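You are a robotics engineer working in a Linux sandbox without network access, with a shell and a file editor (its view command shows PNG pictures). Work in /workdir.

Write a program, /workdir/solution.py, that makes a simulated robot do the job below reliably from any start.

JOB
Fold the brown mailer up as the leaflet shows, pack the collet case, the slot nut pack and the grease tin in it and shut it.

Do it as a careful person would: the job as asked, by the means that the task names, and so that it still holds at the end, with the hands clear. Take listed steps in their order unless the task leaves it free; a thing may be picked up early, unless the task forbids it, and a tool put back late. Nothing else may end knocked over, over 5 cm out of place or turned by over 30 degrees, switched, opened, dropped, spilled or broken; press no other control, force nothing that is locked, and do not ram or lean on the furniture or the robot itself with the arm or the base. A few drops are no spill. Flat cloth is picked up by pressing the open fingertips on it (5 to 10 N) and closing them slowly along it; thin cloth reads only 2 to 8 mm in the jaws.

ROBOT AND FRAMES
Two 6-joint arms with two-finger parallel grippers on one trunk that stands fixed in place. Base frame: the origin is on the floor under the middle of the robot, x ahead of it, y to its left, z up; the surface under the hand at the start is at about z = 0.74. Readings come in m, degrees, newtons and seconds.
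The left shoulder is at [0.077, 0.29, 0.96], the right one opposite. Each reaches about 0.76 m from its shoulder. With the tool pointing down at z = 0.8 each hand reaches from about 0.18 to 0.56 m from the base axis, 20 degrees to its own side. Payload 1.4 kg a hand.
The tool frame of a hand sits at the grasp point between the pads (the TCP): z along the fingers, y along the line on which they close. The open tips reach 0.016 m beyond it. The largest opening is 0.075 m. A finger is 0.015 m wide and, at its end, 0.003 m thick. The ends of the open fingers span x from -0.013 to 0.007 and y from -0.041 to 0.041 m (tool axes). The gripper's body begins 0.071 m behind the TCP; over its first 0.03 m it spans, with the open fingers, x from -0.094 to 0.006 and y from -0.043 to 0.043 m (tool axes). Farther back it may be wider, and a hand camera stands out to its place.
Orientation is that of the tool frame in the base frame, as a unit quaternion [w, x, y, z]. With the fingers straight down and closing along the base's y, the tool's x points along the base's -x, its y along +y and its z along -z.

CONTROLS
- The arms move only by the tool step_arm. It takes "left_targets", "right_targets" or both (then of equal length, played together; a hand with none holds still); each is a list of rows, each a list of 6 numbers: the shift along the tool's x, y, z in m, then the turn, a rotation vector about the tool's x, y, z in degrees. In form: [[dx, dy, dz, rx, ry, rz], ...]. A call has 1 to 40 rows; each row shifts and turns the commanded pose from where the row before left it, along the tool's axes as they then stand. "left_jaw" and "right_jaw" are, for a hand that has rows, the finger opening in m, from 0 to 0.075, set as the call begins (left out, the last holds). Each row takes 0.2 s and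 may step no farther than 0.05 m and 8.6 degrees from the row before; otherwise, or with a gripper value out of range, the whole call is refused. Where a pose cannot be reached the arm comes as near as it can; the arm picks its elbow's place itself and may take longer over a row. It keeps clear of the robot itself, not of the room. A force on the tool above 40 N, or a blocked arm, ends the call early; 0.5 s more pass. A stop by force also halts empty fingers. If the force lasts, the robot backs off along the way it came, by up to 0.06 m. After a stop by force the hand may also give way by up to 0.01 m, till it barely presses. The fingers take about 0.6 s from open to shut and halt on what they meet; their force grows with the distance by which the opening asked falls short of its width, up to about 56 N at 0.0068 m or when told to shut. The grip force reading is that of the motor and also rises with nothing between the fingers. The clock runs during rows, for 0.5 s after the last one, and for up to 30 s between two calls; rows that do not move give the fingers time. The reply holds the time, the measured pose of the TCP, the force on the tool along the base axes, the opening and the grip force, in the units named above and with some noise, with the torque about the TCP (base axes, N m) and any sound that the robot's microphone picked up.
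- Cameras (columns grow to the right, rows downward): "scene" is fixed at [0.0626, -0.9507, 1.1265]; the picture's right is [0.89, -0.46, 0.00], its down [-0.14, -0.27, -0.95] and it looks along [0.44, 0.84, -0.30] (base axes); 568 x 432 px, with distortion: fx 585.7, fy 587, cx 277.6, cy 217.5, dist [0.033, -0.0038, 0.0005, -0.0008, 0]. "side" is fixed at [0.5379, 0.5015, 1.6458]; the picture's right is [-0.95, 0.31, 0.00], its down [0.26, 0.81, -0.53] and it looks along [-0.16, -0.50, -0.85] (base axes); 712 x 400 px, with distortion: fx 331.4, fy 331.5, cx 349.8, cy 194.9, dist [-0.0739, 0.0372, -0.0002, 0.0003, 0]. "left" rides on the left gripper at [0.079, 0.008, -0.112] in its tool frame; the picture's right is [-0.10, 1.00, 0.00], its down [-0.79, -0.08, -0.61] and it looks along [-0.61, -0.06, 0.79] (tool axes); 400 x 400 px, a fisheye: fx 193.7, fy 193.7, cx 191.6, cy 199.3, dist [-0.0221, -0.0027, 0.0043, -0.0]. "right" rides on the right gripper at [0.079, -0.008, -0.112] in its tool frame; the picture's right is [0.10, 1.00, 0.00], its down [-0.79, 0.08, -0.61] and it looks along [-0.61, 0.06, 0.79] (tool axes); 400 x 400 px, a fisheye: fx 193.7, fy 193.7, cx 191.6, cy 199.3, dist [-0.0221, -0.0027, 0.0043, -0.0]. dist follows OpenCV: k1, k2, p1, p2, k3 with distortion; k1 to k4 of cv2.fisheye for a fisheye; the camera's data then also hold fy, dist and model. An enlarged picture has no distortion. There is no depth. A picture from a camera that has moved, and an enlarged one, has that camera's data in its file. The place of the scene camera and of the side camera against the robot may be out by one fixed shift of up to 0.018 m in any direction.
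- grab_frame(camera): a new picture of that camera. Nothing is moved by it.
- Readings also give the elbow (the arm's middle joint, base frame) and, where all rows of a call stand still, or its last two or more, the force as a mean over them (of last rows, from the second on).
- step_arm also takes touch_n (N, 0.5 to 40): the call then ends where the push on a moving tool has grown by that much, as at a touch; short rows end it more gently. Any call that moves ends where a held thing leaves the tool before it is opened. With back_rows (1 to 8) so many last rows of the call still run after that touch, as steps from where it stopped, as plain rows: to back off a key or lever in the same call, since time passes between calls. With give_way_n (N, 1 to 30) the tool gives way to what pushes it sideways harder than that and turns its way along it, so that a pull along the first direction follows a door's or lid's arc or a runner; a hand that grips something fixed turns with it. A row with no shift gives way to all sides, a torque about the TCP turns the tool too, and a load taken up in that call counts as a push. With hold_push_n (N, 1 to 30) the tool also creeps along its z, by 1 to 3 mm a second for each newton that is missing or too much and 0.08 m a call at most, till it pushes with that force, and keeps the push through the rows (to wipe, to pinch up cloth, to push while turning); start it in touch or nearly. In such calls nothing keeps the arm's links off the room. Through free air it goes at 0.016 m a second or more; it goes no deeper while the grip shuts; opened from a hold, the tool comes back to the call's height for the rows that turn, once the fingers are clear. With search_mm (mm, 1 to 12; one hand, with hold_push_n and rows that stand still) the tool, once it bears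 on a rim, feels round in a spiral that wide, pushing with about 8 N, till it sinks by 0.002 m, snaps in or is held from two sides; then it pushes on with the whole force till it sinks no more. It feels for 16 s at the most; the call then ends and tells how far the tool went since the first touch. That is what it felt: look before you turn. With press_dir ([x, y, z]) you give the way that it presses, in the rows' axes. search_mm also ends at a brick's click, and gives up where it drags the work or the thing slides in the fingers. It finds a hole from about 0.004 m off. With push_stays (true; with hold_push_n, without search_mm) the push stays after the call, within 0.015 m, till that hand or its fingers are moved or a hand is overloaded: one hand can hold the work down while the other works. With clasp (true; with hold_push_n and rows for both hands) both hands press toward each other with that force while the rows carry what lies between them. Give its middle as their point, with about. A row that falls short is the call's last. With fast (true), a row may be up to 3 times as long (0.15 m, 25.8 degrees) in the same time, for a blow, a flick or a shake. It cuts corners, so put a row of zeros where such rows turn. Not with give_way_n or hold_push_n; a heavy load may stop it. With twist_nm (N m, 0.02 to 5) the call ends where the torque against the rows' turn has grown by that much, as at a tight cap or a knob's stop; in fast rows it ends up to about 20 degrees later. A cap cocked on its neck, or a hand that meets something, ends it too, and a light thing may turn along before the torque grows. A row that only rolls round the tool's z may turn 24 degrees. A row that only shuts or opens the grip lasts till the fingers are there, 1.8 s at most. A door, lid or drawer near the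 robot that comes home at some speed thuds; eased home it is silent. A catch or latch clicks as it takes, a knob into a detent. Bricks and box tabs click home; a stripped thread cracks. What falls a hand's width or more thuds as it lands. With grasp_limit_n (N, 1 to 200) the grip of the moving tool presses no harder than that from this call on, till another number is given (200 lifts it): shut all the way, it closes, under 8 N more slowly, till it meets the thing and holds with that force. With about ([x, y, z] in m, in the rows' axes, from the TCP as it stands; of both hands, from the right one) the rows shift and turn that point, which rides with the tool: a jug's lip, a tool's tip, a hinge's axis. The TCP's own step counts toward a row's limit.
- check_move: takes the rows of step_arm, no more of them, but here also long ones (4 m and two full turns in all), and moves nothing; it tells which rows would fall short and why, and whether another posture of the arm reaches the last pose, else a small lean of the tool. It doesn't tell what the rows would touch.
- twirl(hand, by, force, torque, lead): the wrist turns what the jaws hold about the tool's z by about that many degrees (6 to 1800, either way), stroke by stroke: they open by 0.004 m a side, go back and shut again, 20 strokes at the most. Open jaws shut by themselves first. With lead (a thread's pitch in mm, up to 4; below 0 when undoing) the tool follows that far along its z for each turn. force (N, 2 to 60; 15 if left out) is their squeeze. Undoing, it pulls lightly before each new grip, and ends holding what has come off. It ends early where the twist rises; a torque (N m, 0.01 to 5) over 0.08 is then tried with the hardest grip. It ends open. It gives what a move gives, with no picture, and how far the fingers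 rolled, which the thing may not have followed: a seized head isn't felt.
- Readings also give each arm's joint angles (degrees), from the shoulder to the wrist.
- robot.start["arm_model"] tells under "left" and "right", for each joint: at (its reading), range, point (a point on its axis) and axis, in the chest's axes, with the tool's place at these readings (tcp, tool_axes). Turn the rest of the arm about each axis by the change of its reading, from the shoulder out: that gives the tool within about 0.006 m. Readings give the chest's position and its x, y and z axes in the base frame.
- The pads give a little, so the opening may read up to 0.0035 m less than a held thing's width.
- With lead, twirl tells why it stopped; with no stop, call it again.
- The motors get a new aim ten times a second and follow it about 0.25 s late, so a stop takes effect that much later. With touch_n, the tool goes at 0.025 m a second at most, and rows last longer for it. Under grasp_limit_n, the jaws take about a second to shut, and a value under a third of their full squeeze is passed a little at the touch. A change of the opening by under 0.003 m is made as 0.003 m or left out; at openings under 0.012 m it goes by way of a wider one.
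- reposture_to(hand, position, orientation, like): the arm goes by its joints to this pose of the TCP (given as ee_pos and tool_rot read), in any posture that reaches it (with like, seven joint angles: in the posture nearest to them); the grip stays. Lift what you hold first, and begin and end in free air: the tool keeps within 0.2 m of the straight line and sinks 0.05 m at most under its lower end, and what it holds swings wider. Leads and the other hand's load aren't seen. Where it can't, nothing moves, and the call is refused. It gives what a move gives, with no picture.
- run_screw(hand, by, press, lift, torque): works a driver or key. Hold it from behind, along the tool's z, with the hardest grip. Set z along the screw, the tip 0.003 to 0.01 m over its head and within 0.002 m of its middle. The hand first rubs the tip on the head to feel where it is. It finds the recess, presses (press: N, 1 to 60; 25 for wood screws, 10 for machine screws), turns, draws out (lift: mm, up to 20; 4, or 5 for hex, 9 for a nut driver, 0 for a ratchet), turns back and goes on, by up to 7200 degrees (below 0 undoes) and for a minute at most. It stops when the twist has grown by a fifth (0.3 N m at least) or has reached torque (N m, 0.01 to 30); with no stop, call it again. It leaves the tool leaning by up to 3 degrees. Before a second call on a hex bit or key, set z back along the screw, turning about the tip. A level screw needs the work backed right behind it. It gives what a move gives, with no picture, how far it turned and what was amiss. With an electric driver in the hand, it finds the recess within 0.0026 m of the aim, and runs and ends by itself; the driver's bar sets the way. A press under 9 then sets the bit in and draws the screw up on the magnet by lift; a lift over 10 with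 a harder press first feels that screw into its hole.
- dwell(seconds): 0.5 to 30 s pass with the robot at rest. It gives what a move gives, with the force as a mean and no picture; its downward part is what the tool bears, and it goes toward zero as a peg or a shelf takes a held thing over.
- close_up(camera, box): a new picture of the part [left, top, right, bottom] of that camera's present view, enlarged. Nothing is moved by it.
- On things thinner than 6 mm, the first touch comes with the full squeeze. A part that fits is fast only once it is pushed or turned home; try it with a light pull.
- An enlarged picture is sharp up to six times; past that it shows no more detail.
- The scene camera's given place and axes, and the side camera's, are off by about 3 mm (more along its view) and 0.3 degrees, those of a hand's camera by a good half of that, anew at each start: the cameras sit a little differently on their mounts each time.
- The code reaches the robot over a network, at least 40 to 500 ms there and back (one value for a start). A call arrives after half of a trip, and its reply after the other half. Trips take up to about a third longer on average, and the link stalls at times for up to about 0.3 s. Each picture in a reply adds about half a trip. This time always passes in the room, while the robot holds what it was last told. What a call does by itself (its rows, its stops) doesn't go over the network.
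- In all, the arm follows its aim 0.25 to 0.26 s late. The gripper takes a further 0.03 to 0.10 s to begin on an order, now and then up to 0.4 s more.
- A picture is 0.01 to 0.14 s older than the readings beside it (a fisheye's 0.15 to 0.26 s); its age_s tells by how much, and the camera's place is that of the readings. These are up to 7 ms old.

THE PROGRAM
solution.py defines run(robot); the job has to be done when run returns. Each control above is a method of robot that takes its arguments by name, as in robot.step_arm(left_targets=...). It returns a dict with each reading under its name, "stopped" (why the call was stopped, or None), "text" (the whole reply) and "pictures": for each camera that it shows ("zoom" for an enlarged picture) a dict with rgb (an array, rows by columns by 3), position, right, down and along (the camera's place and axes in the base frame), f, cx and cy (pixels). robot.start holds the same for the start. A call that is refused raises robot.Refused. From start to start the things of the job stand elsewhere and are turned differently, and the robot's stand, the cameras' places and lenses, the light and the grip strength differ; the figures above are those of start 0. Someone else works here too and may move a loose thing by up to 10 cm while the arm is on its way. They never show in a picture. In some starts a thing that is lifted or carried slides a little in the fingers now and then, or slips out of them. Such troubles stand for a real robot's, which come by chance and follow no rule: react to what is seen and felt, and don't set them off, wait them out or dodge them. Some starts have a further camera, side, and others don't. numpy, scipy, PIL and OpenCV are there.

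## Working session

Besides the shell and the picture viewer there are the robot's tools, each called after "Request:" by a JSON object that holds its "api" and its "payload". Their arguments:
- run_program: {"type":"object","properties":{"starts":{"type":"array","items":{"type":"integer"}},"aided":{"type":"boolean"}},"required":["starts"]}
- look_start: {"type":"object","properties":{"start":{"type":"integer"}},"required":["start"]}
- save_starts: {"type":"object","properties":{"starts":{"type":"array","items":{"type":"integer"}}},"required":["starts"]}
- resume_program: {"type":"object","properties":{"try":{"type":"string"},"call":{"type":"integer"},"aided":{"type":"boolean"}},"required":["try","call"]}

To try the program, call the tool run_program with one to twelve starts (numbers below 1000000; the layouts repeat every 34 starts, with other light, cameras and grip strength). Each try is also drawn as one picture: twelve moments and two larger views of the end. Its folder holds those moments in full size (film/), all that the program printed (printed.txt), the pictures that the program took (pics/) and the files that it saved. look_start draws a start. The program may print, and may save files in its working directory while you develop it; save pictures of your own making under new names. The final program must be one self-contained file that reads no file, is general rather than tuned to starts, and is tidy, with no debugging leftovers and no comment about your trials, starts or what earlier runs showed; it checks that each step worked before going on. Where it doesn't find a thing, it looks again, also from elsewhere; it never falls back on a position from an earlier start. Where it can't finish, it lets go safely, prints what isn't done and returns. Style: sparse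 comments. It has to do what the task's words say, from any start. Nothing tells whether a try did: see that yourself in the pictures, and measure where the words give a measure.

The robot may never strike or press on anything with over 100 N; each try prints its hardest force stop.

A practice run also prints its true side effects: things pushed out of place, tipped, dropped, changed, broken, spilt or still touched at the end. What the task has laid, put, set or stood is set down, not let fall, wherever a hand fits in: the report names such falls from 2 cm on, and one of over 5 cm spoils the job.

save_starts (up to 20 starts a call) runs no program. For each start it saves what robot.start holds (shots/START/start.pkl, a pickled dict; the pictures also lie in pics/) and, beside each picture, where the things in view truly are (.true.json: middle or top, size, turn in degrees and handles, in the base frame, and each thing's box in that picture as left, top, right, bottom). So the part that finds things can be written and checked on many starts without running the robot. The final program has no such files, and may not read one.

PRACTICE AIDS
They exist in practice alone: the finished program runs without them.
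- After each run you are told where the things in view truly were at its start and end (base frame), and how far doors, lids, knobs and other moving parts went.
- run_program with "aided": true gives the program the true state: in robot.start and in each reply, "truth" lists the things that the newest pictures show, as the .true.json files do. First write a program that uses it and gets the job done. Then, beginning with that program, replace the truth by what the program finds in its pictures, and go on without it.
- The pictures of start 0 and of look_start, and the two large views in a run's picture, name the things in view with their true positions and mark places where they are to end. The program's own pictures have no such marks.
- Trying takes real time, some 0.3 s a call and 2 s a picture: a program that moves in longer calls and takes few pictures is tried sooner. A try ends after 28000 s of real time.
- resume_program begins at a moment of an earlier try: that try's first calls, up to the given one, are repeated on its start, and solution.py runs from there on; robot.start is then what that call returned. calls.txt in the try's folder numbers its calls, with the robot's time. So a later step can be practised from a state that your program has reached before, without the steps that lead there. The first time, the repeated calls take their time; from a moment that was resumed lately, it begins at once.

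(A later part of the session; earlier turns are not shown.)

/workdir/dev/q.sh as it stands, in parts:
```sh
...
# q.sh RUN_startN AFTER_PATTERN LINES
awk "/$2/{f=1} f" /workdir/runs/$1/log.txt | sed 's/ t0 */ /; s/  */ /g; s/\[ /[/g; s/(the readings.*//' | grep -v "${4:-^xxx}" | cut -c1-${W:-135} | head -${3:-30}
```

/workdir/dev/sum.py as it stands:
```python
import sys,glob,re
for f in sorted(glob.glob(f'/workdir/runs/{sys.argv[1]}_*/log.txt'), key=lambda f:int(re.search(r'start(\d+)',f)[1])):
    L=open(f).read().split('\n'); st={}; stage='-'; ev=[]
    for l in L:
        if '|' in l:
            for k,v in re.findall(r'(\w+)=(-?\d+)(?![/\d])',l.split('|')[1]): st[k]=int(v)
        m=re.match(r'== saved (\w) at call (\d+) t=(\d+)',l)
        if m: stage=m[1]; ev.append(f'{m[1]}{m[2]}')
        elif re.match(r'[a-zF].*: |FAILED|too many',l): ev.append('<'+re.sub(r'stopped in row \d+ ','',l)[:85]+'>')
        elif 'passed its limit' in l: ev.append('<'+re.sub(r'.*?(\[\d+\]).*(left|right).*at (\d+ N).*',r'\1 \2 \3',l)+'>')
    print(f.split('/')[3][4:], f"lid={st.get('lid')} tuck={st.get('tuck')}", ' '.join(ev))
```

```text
truly, parts that move: brown mailer left back ear turns from 90 (shut) to 0 (open) degrees: 0 at the start, -4.7 to 132.2 on the way, 89.5 at the end; brown mailer left lid wing turns from 90 (shut) to 0 (open) degrees: 0 at the start, -6.6 to 91.2 on the way, 88.8 at the end; brown mailer back wall turns from 90 (shut) to 0 (open) degrees: -0 at the start, -0 to 91.5 on the way, 91.4 at the end; brown mailer left outer wall turns from 90 (shut) to 0 (open) degrees: -0 at the start, -0.6 to 90.5 on the way, 89.6 at the end; brown mailer left wall top turns from 90 (shut) to 0 (open) degrees: 0 at the start, -0.3 to 90.8 on the way, 78.7 at the end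; brown mailer lid turns from 90 (shut) to 0 (open) degrees: -0 at the start, -0.1 to 91.1 on the way, 91.1 at the end; brown mailer left front ear turns from 90 (shut) to 0 (open) degrees: -0 at the start, -5.5 to 142.8 on the way, 89.5 at the end; brown mailer left inner wall turns from 90 (shut) to 0 (open) degrees: 0 at the start, -0.3 to 108.8 on the way, 100.4 at the end
[507] off | 408,32 y-90.6 t0 
[510] seen [397.2  35.  -90.5] err [-10.8   3.    0.4] lid=91/82 outerL=90/86 innerR=105/100
== saved z at call 510 t=1114

start 227: the program ran to its end; ended at 1189 s after 609 calls; force stops 0; side effects: none; picture: runs/139_start227/film.png
truly, at the start (base frame, m): brown mailer middle [0.562, 0.044, 0.741], turned 112.0 degrees; collet case middle [0.43, -0.187, 0.75], turned 170.0 degrees; brown mailer inside top [0.558, 0.043, 0.743], turned 112.0 degrees; slot nut pack middle [0.442, -0.283, 0.751], turned 119.0 degrees; grease tin middle [0.354, 0.423, 0.749], turned 92.0 degrees; brown mailer tuck flap middle [0.344, -0.044, 0.741], turned to -0.0 degrees (shut 90.0, open 0.0); brown mailer right lid wing middle [0.375, 0.078, 0.741], turned to 0.0 degrees (shut 90.0, open 0.0); brown mailer right back ear middle [0.446, 0.12, 0.741], turned to 0.0 degrees (shut 90.0, open 0.0); brown mailer left lid wing middle [0.451, -0.11, 0.741], turned to 0.0 degrees (shut 90.0, open 0.0); brown mailer lid middle [0.414, -0.015, 0.741], turned to -0.0 degrees (shut 90.0, open 0.0); brown mailer right inner wall middle [0.495, 0.21, 0.741], turned to 0.0 degrees (shut 90.0, open 0.0); brown mailer right wall top middle [0.506, 0.183, 0.741], turned to 0.0 degrees (shut 90.0, open 0.0); brown mailer right outer wall middle [0.517, 0.156, 0.741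], turned to -0.0 degrees (shut 90.0, open 0.0); brown mailer back wall middle [0.487, 0.014, 0.741], turned to -0.0 degrees (shut 90.0, open 0.0); brown mailer left back ear middle [0.531, -0.09, 0.741], turned to 0.0 degrees (shut 90.0, open 0.0); brown mailer right front ear middle [0.593, 0.179, 0.741], turned to -0.0 degrees (shut 90.0, open 0.0)
truly, at the end (base frame, m): brown mailer middle [0.401, 0.03, 0.741], turned -91.0 degrees; collet case middle [0.398, -0.015, 0.753], turned -178.0 degrees; brown mailer inside top [0.405, 0.03, 0.743], turned -91.0 degrees; slot nut pack middle [0.397, 0.076, 0.754], turned 179.0 degrees; brown mailer left wall top middle [0.403, 0.12, 0.795], turned to 80.4 degrees (shut 90.0, open 0.0); brown mailer left front ear middle [0.372, 0.121, 0.767], turned to 89.5 degrees (shut 90.0, open 0.0); brown mailer left outer wall middle [0.403, 0.123, 0.768], turned to 89.5 degrees (shut 90.0, open 0.0); brown mailer left inner wall middle [0.403, 0.116, 0.77], turned to 98.8 degrees (shut 90.0, open 0.0); brown mailer left lid wing middle [0.403, 0.112, 0.773], turned to 88.8 degrees (shut 90.0, open 0.0); brown mailer left back ear middle [0.433, 0.119, 0.766], turned to 89.5 degrees (shut 90.0, open 0.0); brown mailer right wall top middle [0.399, -0.06, 0.795], turned to 74.2 degrees (shut 90.0, open 0.0); brown mailer right front ear middle [0.368, -0.06, 0.767], turned to 89.5 degrees (shut 90.0, open 0.0); brown mailer right outer wall middle [0.399, -0.063, 0.768], turned to 89.7 degrees (shut 90.0, open 0.0); brown mailer right inner wall middle [0.399, -0.056, 0.77], turned to 104.7 degrees (shut 90.0, open 0.0); brown mailer right lid wing middle [0.399, -0.052, 0.773], turned to 88.8 degrees (shut 90.0, open 0.0);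 leaflet middle [0.63, -0.397, 0.873], turned -94.0 degrees
truly, parts that move: brown mailer tuck flap turns from 90 (shut) to 0 (open) degrees: -0 at the start, -0.1 to 128.3 on the way, 88.4 at the end; brown mailer right lid wing turns from 90 (shut) to 0 (open) degrees: 0 at the start, 0 to 88.9 on the way, 88.8 at the end; brown mailer right back ear turns from 90 (shut) to 0 (open) degrees: 0 at the start, -1.2 to 133.8 on the way, 89.5 at the end; brown mailer left lid wing turns from 90 (shut) to 0 (open) degrees: 0 at the start, -5.7 to 91.5 on the way, 88.8 at the end; brown mailer lid turns from 90 (shut) to 0 (open) degrees: -0 at the start, -1.3 to 91.1 on the way, 91.1 at the end; brown mailer right inner wall turns from 90 (shut) to 0 (open) degrees: 0 at the start, 0 to 116 on the way, 104.7 at the end; brown mailer right wall top turns from 90 (shut) to 0 (open) degrees: 0 at the start, 0 to 80.1 on the way, 74.2 at the end; brown mailer right outer wall turns from 90 (shut) to 0 (open) degrees: -0 at the start, -0.4 to 91.3 on the way, 89.7 at the end
[601] off | 401,30 y-91.2 t0 
[604] seen [396.1  35.5 -90.5] err [-4.9  5.5  0.7] lid=91/83 topR=74/79 innerR=105/100
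== saved z at call 604 t=1182
```

```bash
cd /workdir; python3 dev/sum.py 139 | cut -c1-600; python3 dev/lock.py 139 | cut -c1-400
```

```text
start205 lid=1 tuck=None s40 a74 f99 b134 e190 <[338] right 52 N> <squaring the box up: (right hand): the force on the tool passed its limit at 52 N (th> w350 <picking up the collet case: (right hand): the held thing left the tool; the commanded> <packing the collet case: there is no room to put the collet case aside> <packing the collet case: there is no room to put the collet case aside> <packing the collet case: there is no room to put the collet case aside> <packing the collet case: there is no room to put the collet case aside> <packing the collet case: there is no room to put the collet 
start206 lid=39 tuck=78 s38 a56 f82 b118 e206 <rolling a side wall in: the finger slips off the edge> w414 <carrying the collet case: (right hand): the held thing left the tool; the commanded p> p523 <[565] right 40 N> <shutting the lid: (right hand): the force on the tool passed its limit at 40 N (the r> <squaring the box up: the left hand is not where it was sent> <squaring the box up: the left hand is not where it was sent> <shutting the lid: a pose is out of reach> <shutting the lid: a pose is out of reach> <looking at the mailer: a pose is out of reach> <shutting the lid: a pose is out of
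start208 lid=91 tuck=88 s40 <bringing the mailer into place: a finger slips off the edge> <bringing the mailer into place: a finger slips off the edge> <bringing the mailer into place: a finger slips off the edge> <bringing the mailer into place: a finger slips off the edge> <bringing the mailer into place: a finger slips off the edge> a191 <[208] right 40 N> <raising the front wall: (right hand): the force on the tool passed its limit at 40 N > f219 b254 e355 w509 p594 z641
start209 lid=91 tuck=88 s38 a85 f109 b144 e200 w337 p404 z449
start210 lid=91 tuck=88 s40 <picking up the grease tin: the grease tin is not in the hand> a89 f114 b147 e192 w327 p397 z447
start211 lid=91 tuck=88 s36 <picking up the collet case: the collet case is not in the hand> a116 f143 b177 e224 w375 p444 z494
start212 lid=1 tuck=None s36 <bringing the mailer into place: a finger slips off the edge> a120 f145 <raising the back wall: the card is not between the fingers> b209 <[211] right 40 N> <squaring the mailer up: (right hand): the force on the tool passed its limit at 40 N > <squaring the mailer up: a finger slips off the edge> <squaring the mailer up: a finger slips off the edge> <squaring the mailer up: a finger slips off the edge> <folding the ears in: the right hand is not where it was sent> <squaring the mailer up: the right hand is not where it was sent> <squaring the mailer up: the right 
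start226 lid=64 tuck=57 s40 a83 f107 b141 e205 <squaring the box up: the right hand is not where it was sent> w396 <picking up the collet case: a pose is out of reach> p495 <shutting the lid: (right hand): the arm was blocked (hand on something outside); the > <squaring the box up: the left hand is not where it was sent> <shutting the lid: the mailer does not look as it should> <FAILED Trouble('shutting the lid failed') [('shut', 1903), ('attempt', 961)]>
start227 lid=91 tuck=88 s44 <bringing the mailer into place: a finger slips off the edge> <bringing the mailer into place: a finger slips off the edge> a157 <raising the front wall: the finger slips off the edge> <raising the front wall: the finger slips off the edge> f216 b258 e303 w483 p554 z604
start229 lid=0 tuck=None s40 a58 f82 b117 e208 w348 <picking up the collet case: the collet case is not in the hand> <packing the collet case: the collet case is out of reach> <packing the collet case: the collet case is out of reach> <packing the collet case: the collet case is out of reach> <packing the collet case: the collet case is out of reach> <packing the collet case: the collet case is out of reach> <packing the collet case: the collet case is out of reach> <FAILED Trouble('the collet case is not in the mailer') [('pack', 1764)]>
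start232 lid=91 tuck=88 s36 <bringing the mailer into place: a finger slips off the edge> <bringing the mailer into place: a finger slips off the edge> a173 f200 b234 e291 w442 p510 z559
start235 lid=91 tuck=88 s40 a107 f133 <raising the back wall: the card is not between the fingers> b199 e256 w399 p461 z510
205 [F84 B80 e85,78,85,78] |S w15.4...... w11.0....KK. F88B88 |H(s) w20.2.(s).(s)....(s) w12.7.(s)...KK. F88B88!r
206 [F83 B80 e85,78,85,80] |S |S w15.1...... w10.6..... w10.8..... w15.4.....KK. F85B85 |H w19.2...... w12.7....KK. F85B85
208 [F84 B81 e83,80,87,83] |S w15.2...... w11.1..... w11.1..... w14.8.....KK. F88B88 |H w19.6.....KK. F88B88
209 [F83 B81 e85,80,85,78] |S(s) w16.0.(s)..... w11.2....KK. F88B88 |H(s) w19.7.(s).(s).(s).(s).KK. F88B88
210 [F83 B80 e85,78,84,79] |S w15.4...... w10.9....KK. F88B88 |H w19.6......KK F88B88
211 [F84 B81 e85,81,84,83] |S w15.5...... w11.2....KK. F88B88 |H w19.8......KK F88B88
212 
226 [F83 B80 e85,79,87,80] |S w15.4...... w11.0..... w11.0..... w15.2.....KK. F85B85 |H w19.7...... w13.0....KK. F88B87
227 [F83 B80 e85,79,84,80] |S w15.0...... w11.0..... w11.0..... w14.6...... w10.9..... w10.9....KK. F88B88 |H w19.1...... w13.2....KK. F88B88
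229 [F83 B80 e84,78,87,78] |S w15.2...... w11.6...KK. F88B88 |H(s) w18.4.(s).(s).(s)... w11.2.(s)...KK. F88B88
232 [F83 B81 e85,81,85,80] |S(s) w16.0.(s).(s)....(s) w10.6.(s)...KK. F88B88 |H(s) w20.5.(s).(s).(s)..(s).KK F88B88
235 [F84 B81 e84,79,85,78] |S w15.4...... w10.8....KK. F88B88 |H(s) w18.9.(s)..... w11.5.(s)...KK. F88B88
```

```bash
cd /workdir; for s in 205 206 226; do echo "== $s"; awk '/saved e/{on=1} on' runs/139_start$s/log.txt | grep -A14 -m1 "click" | cut -c1-170; done; echo; awk '/saved e/{on=1} on' runs/139_start205/log.txt | tail -n +45 | head -30 | cut -c1-170;  awk '/saved e/{on=1} on' runs/139_start226/log.txt | grep -v "wring\| (90" | tail -n +12 | head -30 | cut -c1-170
```

```text
== 205
  [235] text: heard: click, click
[235] wring 11 at [-90   2  18] F [  9   4 -16] w11.5 | 378,80 y-88.1 t0 topR=79 innerR=101
[243] out | 378,80 y-88.1 t0 front=88 back=88 topR=72 innerR=106
[249] seen [371.2  82.1 -87.7] err [-6.8  2.1  0.4] feL=85/76 topR=72/81
[255] wall held at [-88   2  14] F [  0   0 -11] w8.6 | 378,82 y-88.2 t0 
[259] prised 24 r52/54 at [-197   -3   21] F [6 1 0] w52.3 | 378,80 y-88.3 t0 outerL=4 topL=9 innerL=8
[260] prised 53 r52/54 at [-182   -3   42] F [ 5  0 -2] w52.3 | 378,80 y-88.3 t0 outerL=-0 topL=32 innerL=20
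[261] prised 54 r52/54 at [-181   -3   42] F [ 5  0 -2] w52.1 | 378,79 y-88.4 t0 
[262] let go | 378,79 y-88.2 t0 topL=12 innerL=6
[268] under at [-189   -5    5] F [1 0 1] w31.7 | 379,80 y-88.3 t0 
[269] scooped | 379,80 y-88.1 t0 outerL=17
[276] (90, 38, 17, 12, 38, 50, 3, 20, 0) at [-66  -3  78] F [ 0 -1 -2] w49.9 | 379,80 y-88.2 t0 feL=90 beL=90 outerL=90 topL=40 innerL=19
[279] (90, 80, 20, 4, 38, 60, 3, 18, 1.8) at [-67  -6  54] F [ 1 -1 -1] w60.0 | 379,80 y-88.2 t0 feL=89 beL=88 outerL=82 topL=90 innerL=16
[281] (90, 88, 58, 0, 36, 56, 3, 42, 1) at [-64  -3  20] F [-1  1 -2] w56.2 | 379,80 y-88.2 t0 outerL=88 topL=98 innerL=49
  [285] text: left hand short: row 5 (row 5: the arm would meet the robot's body; short by 0.008 m and 2.0 degrees)
== 206
  [300] text: heard: click, click
[300] wring 11 at [-92   1  15] F [  9   6 -14] w11.8 | 382,91 y-90.0 t0 topR=79 innerR=101
[308] out | 382,91 y-89.8 t0 front=85 back=85 lid=0 topR=71 innerR=108
[318] seen [373.1  85.2 -90.7] err [-8.9 -5.8 -0.9] feL=84/75 beL=79/74 topR=71/81
[324] wall held at [-89   0  10] F [  0   0 -11] w8.6 | 382,91 y-90.0 t0 
[328] prised 24 r52/54 at [-198   -2   21] F [ 6  0 -1] w52.3 | 382,91 y-89.8 t0 outerL=4 topL=10 innerL=9
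[329] prised 56 r49/54 at [-178   -2   41] F [4 0 0] w52.1 | 382,91 y-89.8 t0 outerL=0 topL=38 innerL=19
[330] let go | 382,91 y-89.8 t0 topL=15 innerL=5
[336] under at [-190   -4    5] F [1 0 1] w31.9 | 382,91 y-89.8 t0 
[337] scooped | 382,91 y-89.8 t0 outerL=17
[344] (90, 38, 17, 12, 38, 50, 3, 20, 0) at [-67  -1  78] F [ 0  0 -3] w49.9 | 382,91 y-89.7 t0 feL=90 beL=90 outerL=90 topL=41 innerL=17
[347] (90, 80, 20, 4, 38, 60, 3, 18, 1.8) at [-67  -3  55] F [ 0 -1 -2] w60.0 | 382,91 y-89.7 t0 feL=88 beL=88 outerL=83 topL=90 innerL=14
[349] (90, 88, 58, 0, 36, 56, 3, 42, 1) at [-64  -1  22] F [ 0  1 -2] w56.2 | 382,91 y-89.7 t0 feL=90 beL=90 outerL=88 topL=96 innerL=51
[353] wring -16 at [-88   1  20] F [  1   0 -10] w19.2 | 382,91 y-89.7 t0 innerL=64
[354] wring -8 at [-87   1  22] F [  2   2 -14] w18.7 | 382,91 y-89.7 t0 
== 226
  [281] text: heard: click, click
[281] wring 11 at [-92   2  19] F [ 11   3 -15] w11.9 | 373,97 y-90.9 t0 topR=80 innerR=101
[289] out | 373,98 y-91.0 t0 front=85 back=85 topR=71 innerR=108
[296] seen [369.5 103.3 -90.7] err [-3.5  5.3  0.5] outerR=90/94 topR=71/81 innerR=108/99
[302] wall held at [-89   0  15] F [  0   0 -11] w8.6 | 373,98 y-91.2 t0 topR=66 innerR=114
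[306] prised 26 r53/54 at [-198   -5   23] F [ 7  1 -1] w52.3 | 373,98 y-91.2 t0 outerL=3 topL=11 innerL=10
[307] prised 56 r49/54 at [-178   -4   41] F [ 4  0 -1] w51.8 | 373,98 y-91.2 t0 outerL=2 topL=39 innerL=18
[308] let go | 373,98 y-91.2 t0 topL=16 innerL=5
[314] under at [-190   -3    7] F [ 1 -1  1] w31.7 | 373,98 y-91.2 t0 outerL=0
[315] scooped | 373,98 y-91.2 t0 outerL=16
[322] (90, 38, 17, 12, 38, 50, 3, 20, 0) at [-67  -5  77] F [-1  0 -3] w50.0 | 373,98 y-91.2 t0 feL=90 beL=90 outerL=90 topL=43 innerL=16
[325] (90, 80, 20, 4, 38, 60, 3, 18, 1.8) at [-66  -6  55] F [-1 -1  0] w59.9 | 373,98 y-91.2 t0 feL=88 beL=88 outerL=83 topL=89 innerL=14
[327] (90, 88, 58, 0, 36, 56, 3, 42, 1) at [-63  -4  21] F [-1  2 -2] w56.2 | 373,98 y-91.2 t0 feL=90 outerL=88 topL=96 innerL=47
[331] wring -16 at [-90  -1  19] F [  0   0 -10] w19.7 | 373,98 y-91.2 t0 innerL=63
[332] wring -8 at [-89  -2  21] F [  2   2 -12] w19.0 | 373,98 y-91.2 t0 

[295] wring -8 at [-89   2  22] F [ -2  -3 -10] w12.7 | 379,79 y-88.2 t0 feL=89 beL=89 topL=74 innerL=98
  [296] text: left hand short: row 18 (row 18: the arm would meet the robot's body; short by 0.004 m and 1.0 degrees)
[296] wring -3 at [-90   2  22] F [  0   2 -17] w10.8 | 379,79 y-88.2 t0 topL=71 innerL=105
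[297] wring 2 at [-90   1  21] F [  3   3 -17] w8.4 | 379,79 y-87.9 t0 topL=72 innerL=108
[298] wring 7 at [-90   2  21] F [  6   3 -19] w9.6 | 379,79 y-88.0 t0 topL=76 innerL=104
  [299] text: heard: click, click
[299] wring 11 at [-91   2  21] F [  9   4 -19] w11.0 | 379,79 y-88.2 t0 topL=81 innerL=99
[307] out | 379,79 y-88.2 t0 topL=78 innerL=101
[315] seen [371.4  81.4 -87.7] err [-7.6  2.4  0.5] back=89/85 lid=1/6 outerR=90/93 topR=72/81
[331] seen [ 348.8 -136.   -76.6] err [-5.2  3.   0.1] feR=86/90 beR=86/90 outerR=50/92 topR=43/81 innerR=66/99
  [338] stopped: stopped in row 5 (right hand): the force on the tool passed its limit at 52 N (the readings are from after the
squaring the box up: stopped in row 5 (right hand): the force on the tool passed its limit at 52 N (the readings are from after the stop); the commanded pose is now the m
[350] seen [ 349.4 -167.3  -77.8] err [-5.6  2.7  0.6] feR=85/90 beR=85/89 outerR=47/92 topR=42/81 innerR=67/99
== saved w at call 350 t=727
[350] collet case shown 85 | 355,-170 y-78.4 t0 front=89 back=89 feR=85 beR=85 outerR=47 topR=42 innerR=67
[353] collet [ 291.  -465.5] err [-4.   2.5] 0
[356] collet [ 291.  -465.5] err [-4.   2.5] 1
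  [363] stopped: stopped in row 5 (right hand): the held thing left the tool; the commanded pose is now the measured one
picking up the collet case: stopped in row 5 (right hand): the held thing left the tool; the commanded pose is now the measured one
[366] collet [ 284.5 -459. ] err [-3.5  3. ] 1
[373] collet [ 283.5 -460. ] err [-4.5  2. ] 0
[385] collet [ 281.5 -460. ] err [-4.5  3. ] -0
packing the collet case: there is no room to put the collet case aside
[394] seen [ 349.6 -167.7  -77.9] err [-5.4  2.3  0.5] feR=85/90 beR=85/89 outerR=47/92 topR=42/81 innerR=67/99
[394] collet case shown 88 | 355,-170 y-78.4 t0 
[397] collet [ 211.5 -450.5] err [-4.5  3.5] -0
[400] collet [ 211.5 -450.5] err [-4.5  3.5] 1
[409] collet [ 213.  -451.5] err [-4.   2.5] -1
packing the collet case: there is no room to put the collet case aside
[418] seen [ 349.8 -167.2  -78. ] err [-5.2  2.8  0.4] feR=85/90 beR=85/89 outerR=47/92 topR=42/81 innerR=67/99
[289] out | 373,98 y-91.0 t0 front=85 back=85 topR=71 innerR=108
[296] seen [369.5 103.3 -90.7] err [-3.5  5.3  0.5] outerR=90/94 topR=71/81 innerR=108/99
[302] wall held at [-89   0  15] F [  0   0 -11] w8.6 | 373,98 y-91.2 t0 topR=66 innerR=114
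[306] prised 26 r53/54 at [-198   -5   23] F [ 7  1 -1] w52.3 | 373,98 y-91.2 t0 outerL=3 topL=11 innerL=10
[307] prised 56 r49/54 at [-178   -4   41] F [ 4  0 -1] w51.8 | 373,98 y-91.2 t0 outerL=2 topL=39 innerL=18
[308] let go | 373,98 y-91.2 t0 topL=16 innerL=5
[314] under at [-190   -3    7] F [ 1 -1  1] w31.7 | 373,98 y-91.2 t0 outerL=0
[315] scooped | 373,98 y-91.2 t0 outerL=16
  [345] text: heard: click, click
[353] out | 371,96 y-92.1 t0 front=88 back=87 topL=76 innerL=103 feR=85 outerR=52 topR=44 innerR=70
[360] seen [367.1 102.7 -91.8] err [-3.9  6.7  0.3] topL=76/81 innerL=103/99 beR=84/90 outerR=52/92 topR=44/81 innerR=70/99
squaring the box up: the right hand is not where it was sent
[379] seen [ 376.4  127.2 -102. ] err [-4.6  6.2  0.4] topL=76/81 innerL=103/99 topR=44/81 innerR=70/99
[396] seen [391.1  20.9 -88.9] err [-1.9  6.9  0.1] topL=77/81 beR=82/90 outerR=28/94 topR=44/81 innerR=70/99
== saved w at call 396 t=849
[396] collet case shown 91 | 393,14 y-89.1 t0 back=89 beR=82 outerR=28
[399] collet [ 295.  -326.5] err [-2.   5.5] 1
  [404] text: right hand short: row 1 (row 1: the arm would meet the robot's body; short by 0.016 m and 2.0 degrees)
picking up the collet case: a pose is out of reach
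[407] collet [ 295.  -327.5] err [-2.   4.5] 1
[414] collet [ 295.5 -327.5] err [-1.5  4.5] -1
[426] collet [ 257.5 -348. ] err [-1.5  4. ] 1
[429] seen [391.6  21.1 -89.1] err [-1.4  7.1  0.1] topL=77/81 beR=82/90 outerR=28/94 topR=44/81 innerR=70/99
[429] collet case shown 63 | 393,14 y-89.2 t0 
[432] collet [ 257.  -346.5] err [-2.   5.5] 1
[443] down at [-50  -4   5] F [ 1  0 -5] w41.6 | 393,14 y-89.1 t0 
[449] seen [391.8  21.  -89.2] err [-1.2  7.   0. ] topL=77/81 beR=82/90 outerR=28/93 topR=44/81 innerR=70/99
[449] collet case shown 436 | 393,14 y-89.2 t0 
[449] {'coll': ([48, -1, 13], 0), 'slot': ([226, -134, 11], 0), 'grea': ([-366, 138, 9], 0)} | 393,14 y-89.2 t0 
[449] slot nut pack shown 154 | 393,14 y-89.2 t0 
```

```bash
cd /workdir; for s in 139_start205 139_start206 139_start226 138_start180 138_start173; do echo "== $s"; awk '/saved e/{on=1} on' runs/$s/log.txt | sed '/ out |/q' | grep  "(90\|straddle\|wring 11\|wring 7\|click\| out " | sed 's/| [0-9]*,[0-9]* y[-0-9.]* //' | cut -c1-150; done
```

```text
== 139_start205
[194] straddle at [-97   1   3] F [  0   0 -11] w43.7 t0 
[212] (90, 38, 17, 12, 38, 50, 3, 20, 0) at [-75  -3  76] F [ 3  1 -3] w49.9 t0 front=83 back=77 feR=95 beR=93 outerR=91 topR=33 innerR=12
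[215] (90, 80, 20, 4, 38, 60, 3, 18, 1.8) at [-64  -2  58] F [ 0  0 -3] w59.8 t0 back=78 feR=90 beR=98 topR=71 innerR=24
[217] (90, 88, 58, 0, 36, 56, 3, 42, 1) at [-60   1  24] F [ 0  1 -3] w55.9 t0 beR=89 outerR=88 topR=64 innerR=81
[225] wring 7 at [-88   1  18] F [  7   4 -15] w9.6 t0 topR=70 innerR=110
[226] wring 11 at [-89   1  18] F [  9   5 -15] w11.3 t0 topR=73 innerR=107
[234] wring 7 at [-89   2  19] F [  7   4 -14] w9.6 t0 topR=75 innerR=105
  [235] text: heard: click, click
[235] wring 11 at [-90   2  18] F [  9   4 -16] w11.5 t0 topR=79 innerR=101
[243] out t0 front=88 back=88 topR=72 innerR=106
== 139_start206
[218] straddle at [-98   2   3] F [  1  -1 -10] w43.9 t0 
[238] straddle at [-98   3   3] F [ 0 -2 -8] w43.7 t0 
[257] (90, 38, 17, 12, 38, 50, 3, 20, 0) at [-65  -3  80] F [ 3  1 -3] w49.9 t0 back=75 feR=90 beR=93 outerR=90 topR=36 innerR=21
[260] (90, 80, 20, 4, 38, 60, 3, 18, 1.8) at [-62  -3  57] F [ 1 -1 -1] w60.0 t0 feR=88 beR=88 outerR=84 topR=69 innerR=33
[262] (90, 88, 58, 0, 36, 56, 3, 42, 1) at [-58  -1  24] F [ 0  2 -3] w55.9 t0 beR=89 outerR=88 topR=57 innerR=84
[271] wring 7 at [-90   1  17] F [  8   3 -14] w9.6 t0 topR=65 innerR=115
[272] wring 11 at [-91   0  17] F [ 10   3 -16] w11.8 t0 topR=67 innerR=113
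[280] wring 7 at [-91   0  16] F [  8   3 -16] w9.8 t0 topR=70 innerR=110
[281] wring 11 at [-92  -1  16] F [ 10   5 -15] w12.0 t0 topR=74 innerR=106
[289] wring 7 at [-92   1  14] F [  8   3 -14] w9.8 t0 topR=73 innerR=107
[290] wring 11 at [-92   0  15] F [ 11   3 -13] w11.5 t0 topR=78 innerR=102
[299] wring 7 at [-92   1  15] F [  8   2 -13] w9.6 t0 topR=73 innerR=107
  [300] text: heard: click, click
[300] wring 11 at [-92   1  15] F [  9   6 -14] w11.8 t0 topR=79 innerR=101
[308] out t0 front=85 back=85 lid=0 topR=71 innerR=108
== 139_start226
[218] straddle at [-98   0   3] F [  0   0 -11] w43.7 t0 
[239] (90, 38, 17, 12, 38, 50, 3, 20, 0) at [-63  -3  81] F [ 1  1 -2] w49.9 t0 back=76 feR=90 beR=92 outerR=90 topR=41 innerR=17
[242] (90, 80, 20, 4, 38, 60, 3, 18, 1.8) at [-59  -4  58] F [ 0  0 -1] w59.9 t0 feR=88 beR=88 outerR=84 topR=71 innerR=30
[244] (90, 88, 58, 0, 36, 56, 3, 42, 1) at [-59  -3  25] F [ 0  1 -4] w56.2 t0 outerR=88 topR=61 innerR=81
[252] wring 7 at [-91  -1  19] F [  8   5 -15] w9.7 t0 topR=66 innerR=114
[253] wring 11 at [-91  -1  19] F [ 10   4 -15] w11.9 t0 topR=68 innerR=112
[261] wring 7 at [-91   1  20] F [  9   4 -16] w9.7 t0 topR=70 innerR=110
[262] wring 11 at [-92   2  20] F [  9   4 -15] w12.1 t0 topR=74 innerR=106
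[270] wring 7 at [-92   2  20] F [  8   3 -15] w9.8 t0 topR=74 innerR=106
[271] wring 11 at [-92   2  20] F [ 10   3 -15] w12.0 t0 topR=78 innerR=102
[280] wring 7 at [-92   2  19] F [  9   2 -15] w9.8 t0 topR=76 innerR=105
  [281] text: heard: click, click
[281] wring 11 at [-92   2  19] F [ 11   3 -15] w11.9 t0 topR=80 innerR=101
[289] out t0 front=85 back=85 topR=71 innerR=108
== 138_start180
[221] straddle at [-96   3   3] F [  0   1 -13] w43.5 t0 
[241] (90, 38, 17, 12, 38, 50, 3, 20, 0) at [-65   1  80] F [ 1  1 -3] w49.8 t0 front=82 back=79 feR=90 beR=91 outerR=90 topR=41 innerR=14
[244] (90, 80, 20, 4, 38, 60, 3, 18, 1.8) at [-63  -1  59] F [0 1 0] w59.7 t0 feR=89 beR=88 outerR=86 topR=75 innerR=21
[246] (90, 88, 58, 0, 36, 56, 3, 42, 1) at [-61   0  24] F [ 0  1 -3] w56.0 t0 outerR=88 topR=72 innerR=72
[254] wring 7 at [-92   4  21] F [  7   5 -18] w9.7 t0 topR=74 innerR=106
[255] wring 11 at [-92   4  21] F [  9   5 -18] w11.2 t0 topR=77 innerR=103
[263] wring 7 at [-92   3  22] F [  8   5 -19] w9.0 t0 topR=73 innerR=107
[264] wring 11 at [-92   4  21] F [ 10   5 -18] w10.5 t0 topR=78 innerR=103
[272] wring 7 at [-92   2  21] F [  8   5 -19] w9.5 t0 topR=74 innerR=106
[273] wring 11 at [-93   2  21] F [  9   4 -19] w10.5 t0 topR=78 innerR=103
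[282] wring 7 at [-93   4  19] F [  6   4 -14] w9.2 t0 topR=74 innerR=106
[283] wring 11 at [-93   4  19] F [ 10   6 -15] w10.7 t0 topR=78 innerR=102
[291] wring 7 at [-94   1  20] F [  7   5 -18] w9.5 t0 topR=74 innerR=106
[292] wring 11 at [-93   2  20] F [  9   5 -16] w11.0 t0 topR=79 innerR=101
  [298] text: heard: click, click
[306] out t0 front=88 back=88 outerL=-0 topR=80
== 138_start173
[206] straddle at [-99   3   3] F [  1   0 -13] w44.1 t0 
[226] (90, 38, 17, 12, 38, 50, 3, 20, 0) at [-61  -2  80] F [ 0  1 -4] w50.0 t0 back=78 feR=89 beR=90 outerR=90 topR=41 innerR=19
[229] (90, 80, 20, 4, 38, 60, 3, 18, 1.8) at [-59  -3  57] F [ 0 -1  0] w59.8 t0 feR=88 beR=88 outerR=83 topR=77 innerR=23
[231] (90, 88, 58, 0, 36, 56, 3, 42, 1) at [-60  -2  21] F [ 1  1 -2] w56.0 t0 beR=89 outerR=88 topR=70 innerR=76
[239] wring 7 at [-91   1  18] F [  9   4 -17] w9.8 t0 topR=76 innerR=105
  [240] text: heard: click, click
[240] wring 11 at [-91   2  18] F [ 11   5 -18] w11.9 t0 topR=80 innerR=101
[248] out t0 front=88 back=88 topR=72 innerR=107
```

```bash
cd /workdir; sed '/folding the ears in/q' runs/139_start212/log.txt | grep -v "prised\|span" | cut -c1-170 | head -70; grep -c near runs/139_*/log.txt | tr '\n' ' '
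```

```text
[36] good [1, 1, 1, 1, 1, 1, 1, 1, 1, 1, 1, 1, 1, 1, 1, 1, 1, 1, 1] | 318,165 y171.4 t0 
[36] seen [322.4 162.8 170.8] err [ 4.4 -2.2 -0.6] 
stations [376.  75. -90.] [368. 135. -90.] [391.   60.9 -90. ]
== saved s at call 36 t=74
[39] collet [485.  19.] err [ 3. -3.] 0
[51] collet [ 257.5 -348. ] err [0.5 0. ] -1
[54] seen [322.5 163.2 170.8] err [ 4.5 -1.8 -0.5] 
[67] drag [[-50, -107], [-40, 257]] [3, 26] [322.5 163.2 170.8] -> [340.6 128.  223.7] | 334,130 y-138.9 t0 
[70] seen [ 338.7  127.2 -139.1] err [ 4.7 -2.8 -0.2] 
bringing the mailer into place: a finger slips off the edge
[85] seen [ 325.9  114.9 -136.7] err [ 4.9 -2.1 -0.3] 
[98] drag [[-140, 76], [140, 76]] [14, 3] [ 325.9  114.9 -136.7] -> [376.  75. -90.] | 377,77 y-90.0 t0 beR=1
[102] seen [381.   74.1 -90.4] err [ 4.  -2.9 -0.4] 
[105] grease [410.5 387.5] err [ 5.5 -2.5] 0
[117] grease [480.5 450. ] err [ 7.5 -3. ] 0
[120] seen [380.8  74.7 -90.5] err [ 3.8 -2.3 -0.5] 
== saved a at call 120 t=236
[123] hold -30 15 14 at [-34  13  -2] F [  1   0 -16] w0.0 | 377,77 y-90.0 t0 
[130] let go | 377,77 y-90.0 t0 feL=15
[134] shut at [-107  -81   13] F [2 0 1] w2.0 | 377,77 y-90.0 t0 feL=36
[135] over at [-114  -39   13] F [ 2  4 -5] w2.2 | 379,78 y-90.2 t0 front=140 feL=-5 feR=-10
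[137] back at [-113  -52   18] F [ 1 -3  3] w2.0 | 379,78 y-90.4 t0 front=86 feL=-1 feR=-1
[142] out | 379,78 y-90.4 t0 front=83 feL=3
[145] seen [383.1  74.6 -90.8] err [ 4.1 -3.4 -0.4] 
== saved f at call 145 t=312
[149] hold -45 162 12 at [-49 160  -3] F [  1   1 -13] w0.0 | 379,78 y-90.5 t0 
  [150] near left sphere 13 -17
  [151] near left sphere 13 -15
  [152] near left sphere 13 -15
  [153] near left sphere 13 -14
  [154] near left sphere 13 -14
  [155] near left sphere 13 -17
[155] let go | 379,78 y-90.4 t0 wingL=0
  [156] near left sphere 13 -18
  [157] near left sphere 13 -25
  [158] near left sphere 13 -13
  [159] near left sphere 13 -13
  [160] near left sphere 13 -13
[161] shut at [-99 165  16] F [ 1 -1  0] w0.0 | 379,78 y-90.4 t0 
raising the back wall: the card is not between the fingers
  [162] near left sphere 13 -10
  [163] near left sphere 13 -7
  [170] near left sphere 13 1
[174] seen [382.4  73.9 -91. ] err [ 4.4 -4.1 -0.6] 
[178] hold -45 162 12 at [-49 160  -2] F [  0   0 -13] w0.0 | 378,78 y-90.3 t0 
  [180] near left sphere 13 -16
  [181] near left sphere 13 -15
  [182] near left sphere 13 -15
  [183] near left sphere 13 -14
  [184] near left sphere 13 -14
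  [185] near left sphere 13 -17
[185] let go | 378,78 y-90.4 t0 wingL=5
  [186] near left sphere 13 -17
  [187] near left sphere 13 -26
  [188] near left sphere 13 -13
  [189] near left sphere 13 -13
  [190] near left sphere 13 -13
  [191] near left sphere 13 -13
  [192] near left sphere 13 -13
[193] shut at [-108  163   18] F [ 4  0 -1] w2.0 | 378,78 y-90.5 t0 wingL=33
[198] hold -50 0 14 at [-54  -2  -2] F [  2   0 -16] w0.0 | 376,73 y-90.7 t0 
  [199] near left sphere 13 -8
[199] up at [-108   62  109] F [ 4 -2 -2] w2.0 | 377,73 y-91.2 t2 back=78 lid=9 wingL=8 beR=-1 outerR=2
[202] over at [-95 -40  67] F [-2  0 -4] w2.0 | 366,56 y-86.9 t0 back=136 beL=-2 wingL=-6 outerR=-0
[206] out | 376,60 y-89.5 t0 back=80 lid=1 wingL=-0
[209] seen [380.6  58.9 -90. ] err [ 4.6 -1.1 -0.5] wingL=-0/4
== saved b at call 209 t=463
  [211] near right sphere 8 -19
  [211] stopped: stopped in row 2 (right hand): the force on the tool passed its limit at 40 N (the readings are from after the
squaring the mailer up: stopped in row 2 (right hand): the force on the tool passed its limit at 40 N (the readings are from after the stop); the commanded pose is now th
runs/139_start205/log.txt:16 runs/139_start206/log.txt:19 runs/139_start208/log.txt:16 runs/139_start209/log.txt:0 runs/139_start210/log.txt:12 runs/139_start211/log.txt:19 runs/139_start212/log.txt:95 runs/139_start226/log.txt:1 runs/139_start227/log.txt:0 runs/139_start229/log.txt:23 runs/139_start232/log.txt:0 runs/139_start235/log.txt:2 
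```

```bash
cd /workdir; for s in 205 206 208 209 210 211 226 227 229 232 235; do echo -n "$s: "; grep -h "near\|saved" runs/139_start$s/log.txt | sed 's/== saved \(.\).*/|\1|/; s/ *\[\(.*\)\] near \(.\).* sphere /\1\2s/; s/ /:/' | tr '\n' ' ' | cut -c1-400; echo; done
```

```text
205: |s| |a| |f| 104ls13:-23 105ls13:-21 106ls13:-20 107ls13:-19 108ls13:-19 109ls13:-19 110ls13:-22 111ls13:-1 112ls13:-19 113ls13:-18 114ls13:-18 115ls13:-18 116ls13:-18 117ls13:-17 124ls13:-11 |b| 184ls13:4 |e| |w| 

206: |s| |a| |f| 88ls13:-14 89ls13:-14 90ls13:-13 91ls13:-13 92ls13:-13 93ls13:-12 94ls13:-14 96ls13:-3 97ls13:-3 98ls13:-3 99ls13:-3 100ls13:-2 107ls13:3 |b| 169ls13:-7 171ls13:3 173ls13:3 200ls13:-8 202ls13:-2 204ls13:-1 |e| |w| |p| 

208: |s| 152rs13:5 153rs13:5 |a| |f| 224ls13:-17 225ls13:-15 226ls13:-14 227ls13:-14 228ls13:-13 229ls13:-13 230ls13:-16 232ls13:-6 233ls13:-6 234ls13:-5 235ls13:-5 236ls13:-5 237ls13:-5 244ls13:0 |b| |e| |w| |p| |z| 

209: |s| |a| |f| |b| |e| |w| |p| |z| 

210: |s| |a| |f| 119ls13:-11 120ls13:-10 121ls13:-10 122ls13:-9 123ls13:-9 124ls13:-8 125ls13:-11 127ls13:-5 128ls13:-4 129ls13:-4 130ls13:-4 137ls13:2 |b| |e| |w| |p| |z| 

211: |s| 92rs13:6 93rs13:5 |a| |f| 148ls13:-16 149ls13:-14 150ls13:-14 151ls13:-13 152ls13:-13 153ls13:-16 155ls13:-9 156ls13:-9 157ls13:-9 158ls13:-9 159ls13:-9 160ls13:-8 167ls13:-2 |b| 204rs8:4 |e| 227rs8:6 228rs8:6 |w| |p| 478rs13:-0 |z| 

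226: |s| |a| |f| |b| |e| |w| |p| 526rs13:-2 

227: |s| |a| |f| |b| |e| |w| |p| |z| 

229: |s| |a| |f| 87ls13:-10 88ls13:-9 89ls13:-9 90ls13:-8 91ls13:-8 92ls13:-8 93ls13:-10 95ls13:1 96ls13:1 97ls13:1 98ls13:1 99ls13:1 100ls13:2 114ls13:1 115ls13:2 |b| 169ls13:-44 170ls13:-35 171ls13:-0 173ls13:0 202ls13:-28 203ls13:-24 204ls13:-10 206ls13:-9 |e| |w| 

232: |s| |a| |f| |b| |e| |w| |p| |z| 

235: |s| |a| |f| |b| 202rs13:5 203rs13:6 |e| |w| |p| |z| 
```

```bash
cd /workdir; ls; ls runs | tail -15; wc -l src/*; cat dev/b.sh; cat dev/strip.py
```

```text
__pycache__
dev
pics
runs
shots
solution.py
src
start0
tmp
138_start184
138_start185
138_start186
139_start205
139_start206
139_start208
139_start209
139_start210
139_start211
139_start212
139_start226
139_start227
139_start229
139_start232
139_start235
  153 src/a_geom.py
   49 src/b_model.py
  227 src/c_robot.py
  325 src/d_vision.py
  207 src/e_job.py
  330 src/f_move.py
  411 src/g_fold.py
   63 src/h_pack.py
  138 src/i_close.py
   18 src/j_main.py
 1921 total
#!/bin/bash
cd /workdir; cat src/*.py dev/aid.py "$@" > solution.py; python3 -m py_compile solution.py && echo ok
import glob, re
s = ''.join(open(f).read() for f in sorted(glob.glob('/workdir/src/*.py')))
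s = ''.join(l for l in s.splitlines(True) if not re.match(r'\s*tell\(', l))
assert 'tell(' not in s
open('/workdir/solution.py', 'w').write(s); compile(s, 'solution.py', 'exec'); print('final', s.count('\n'), 'lines')
```

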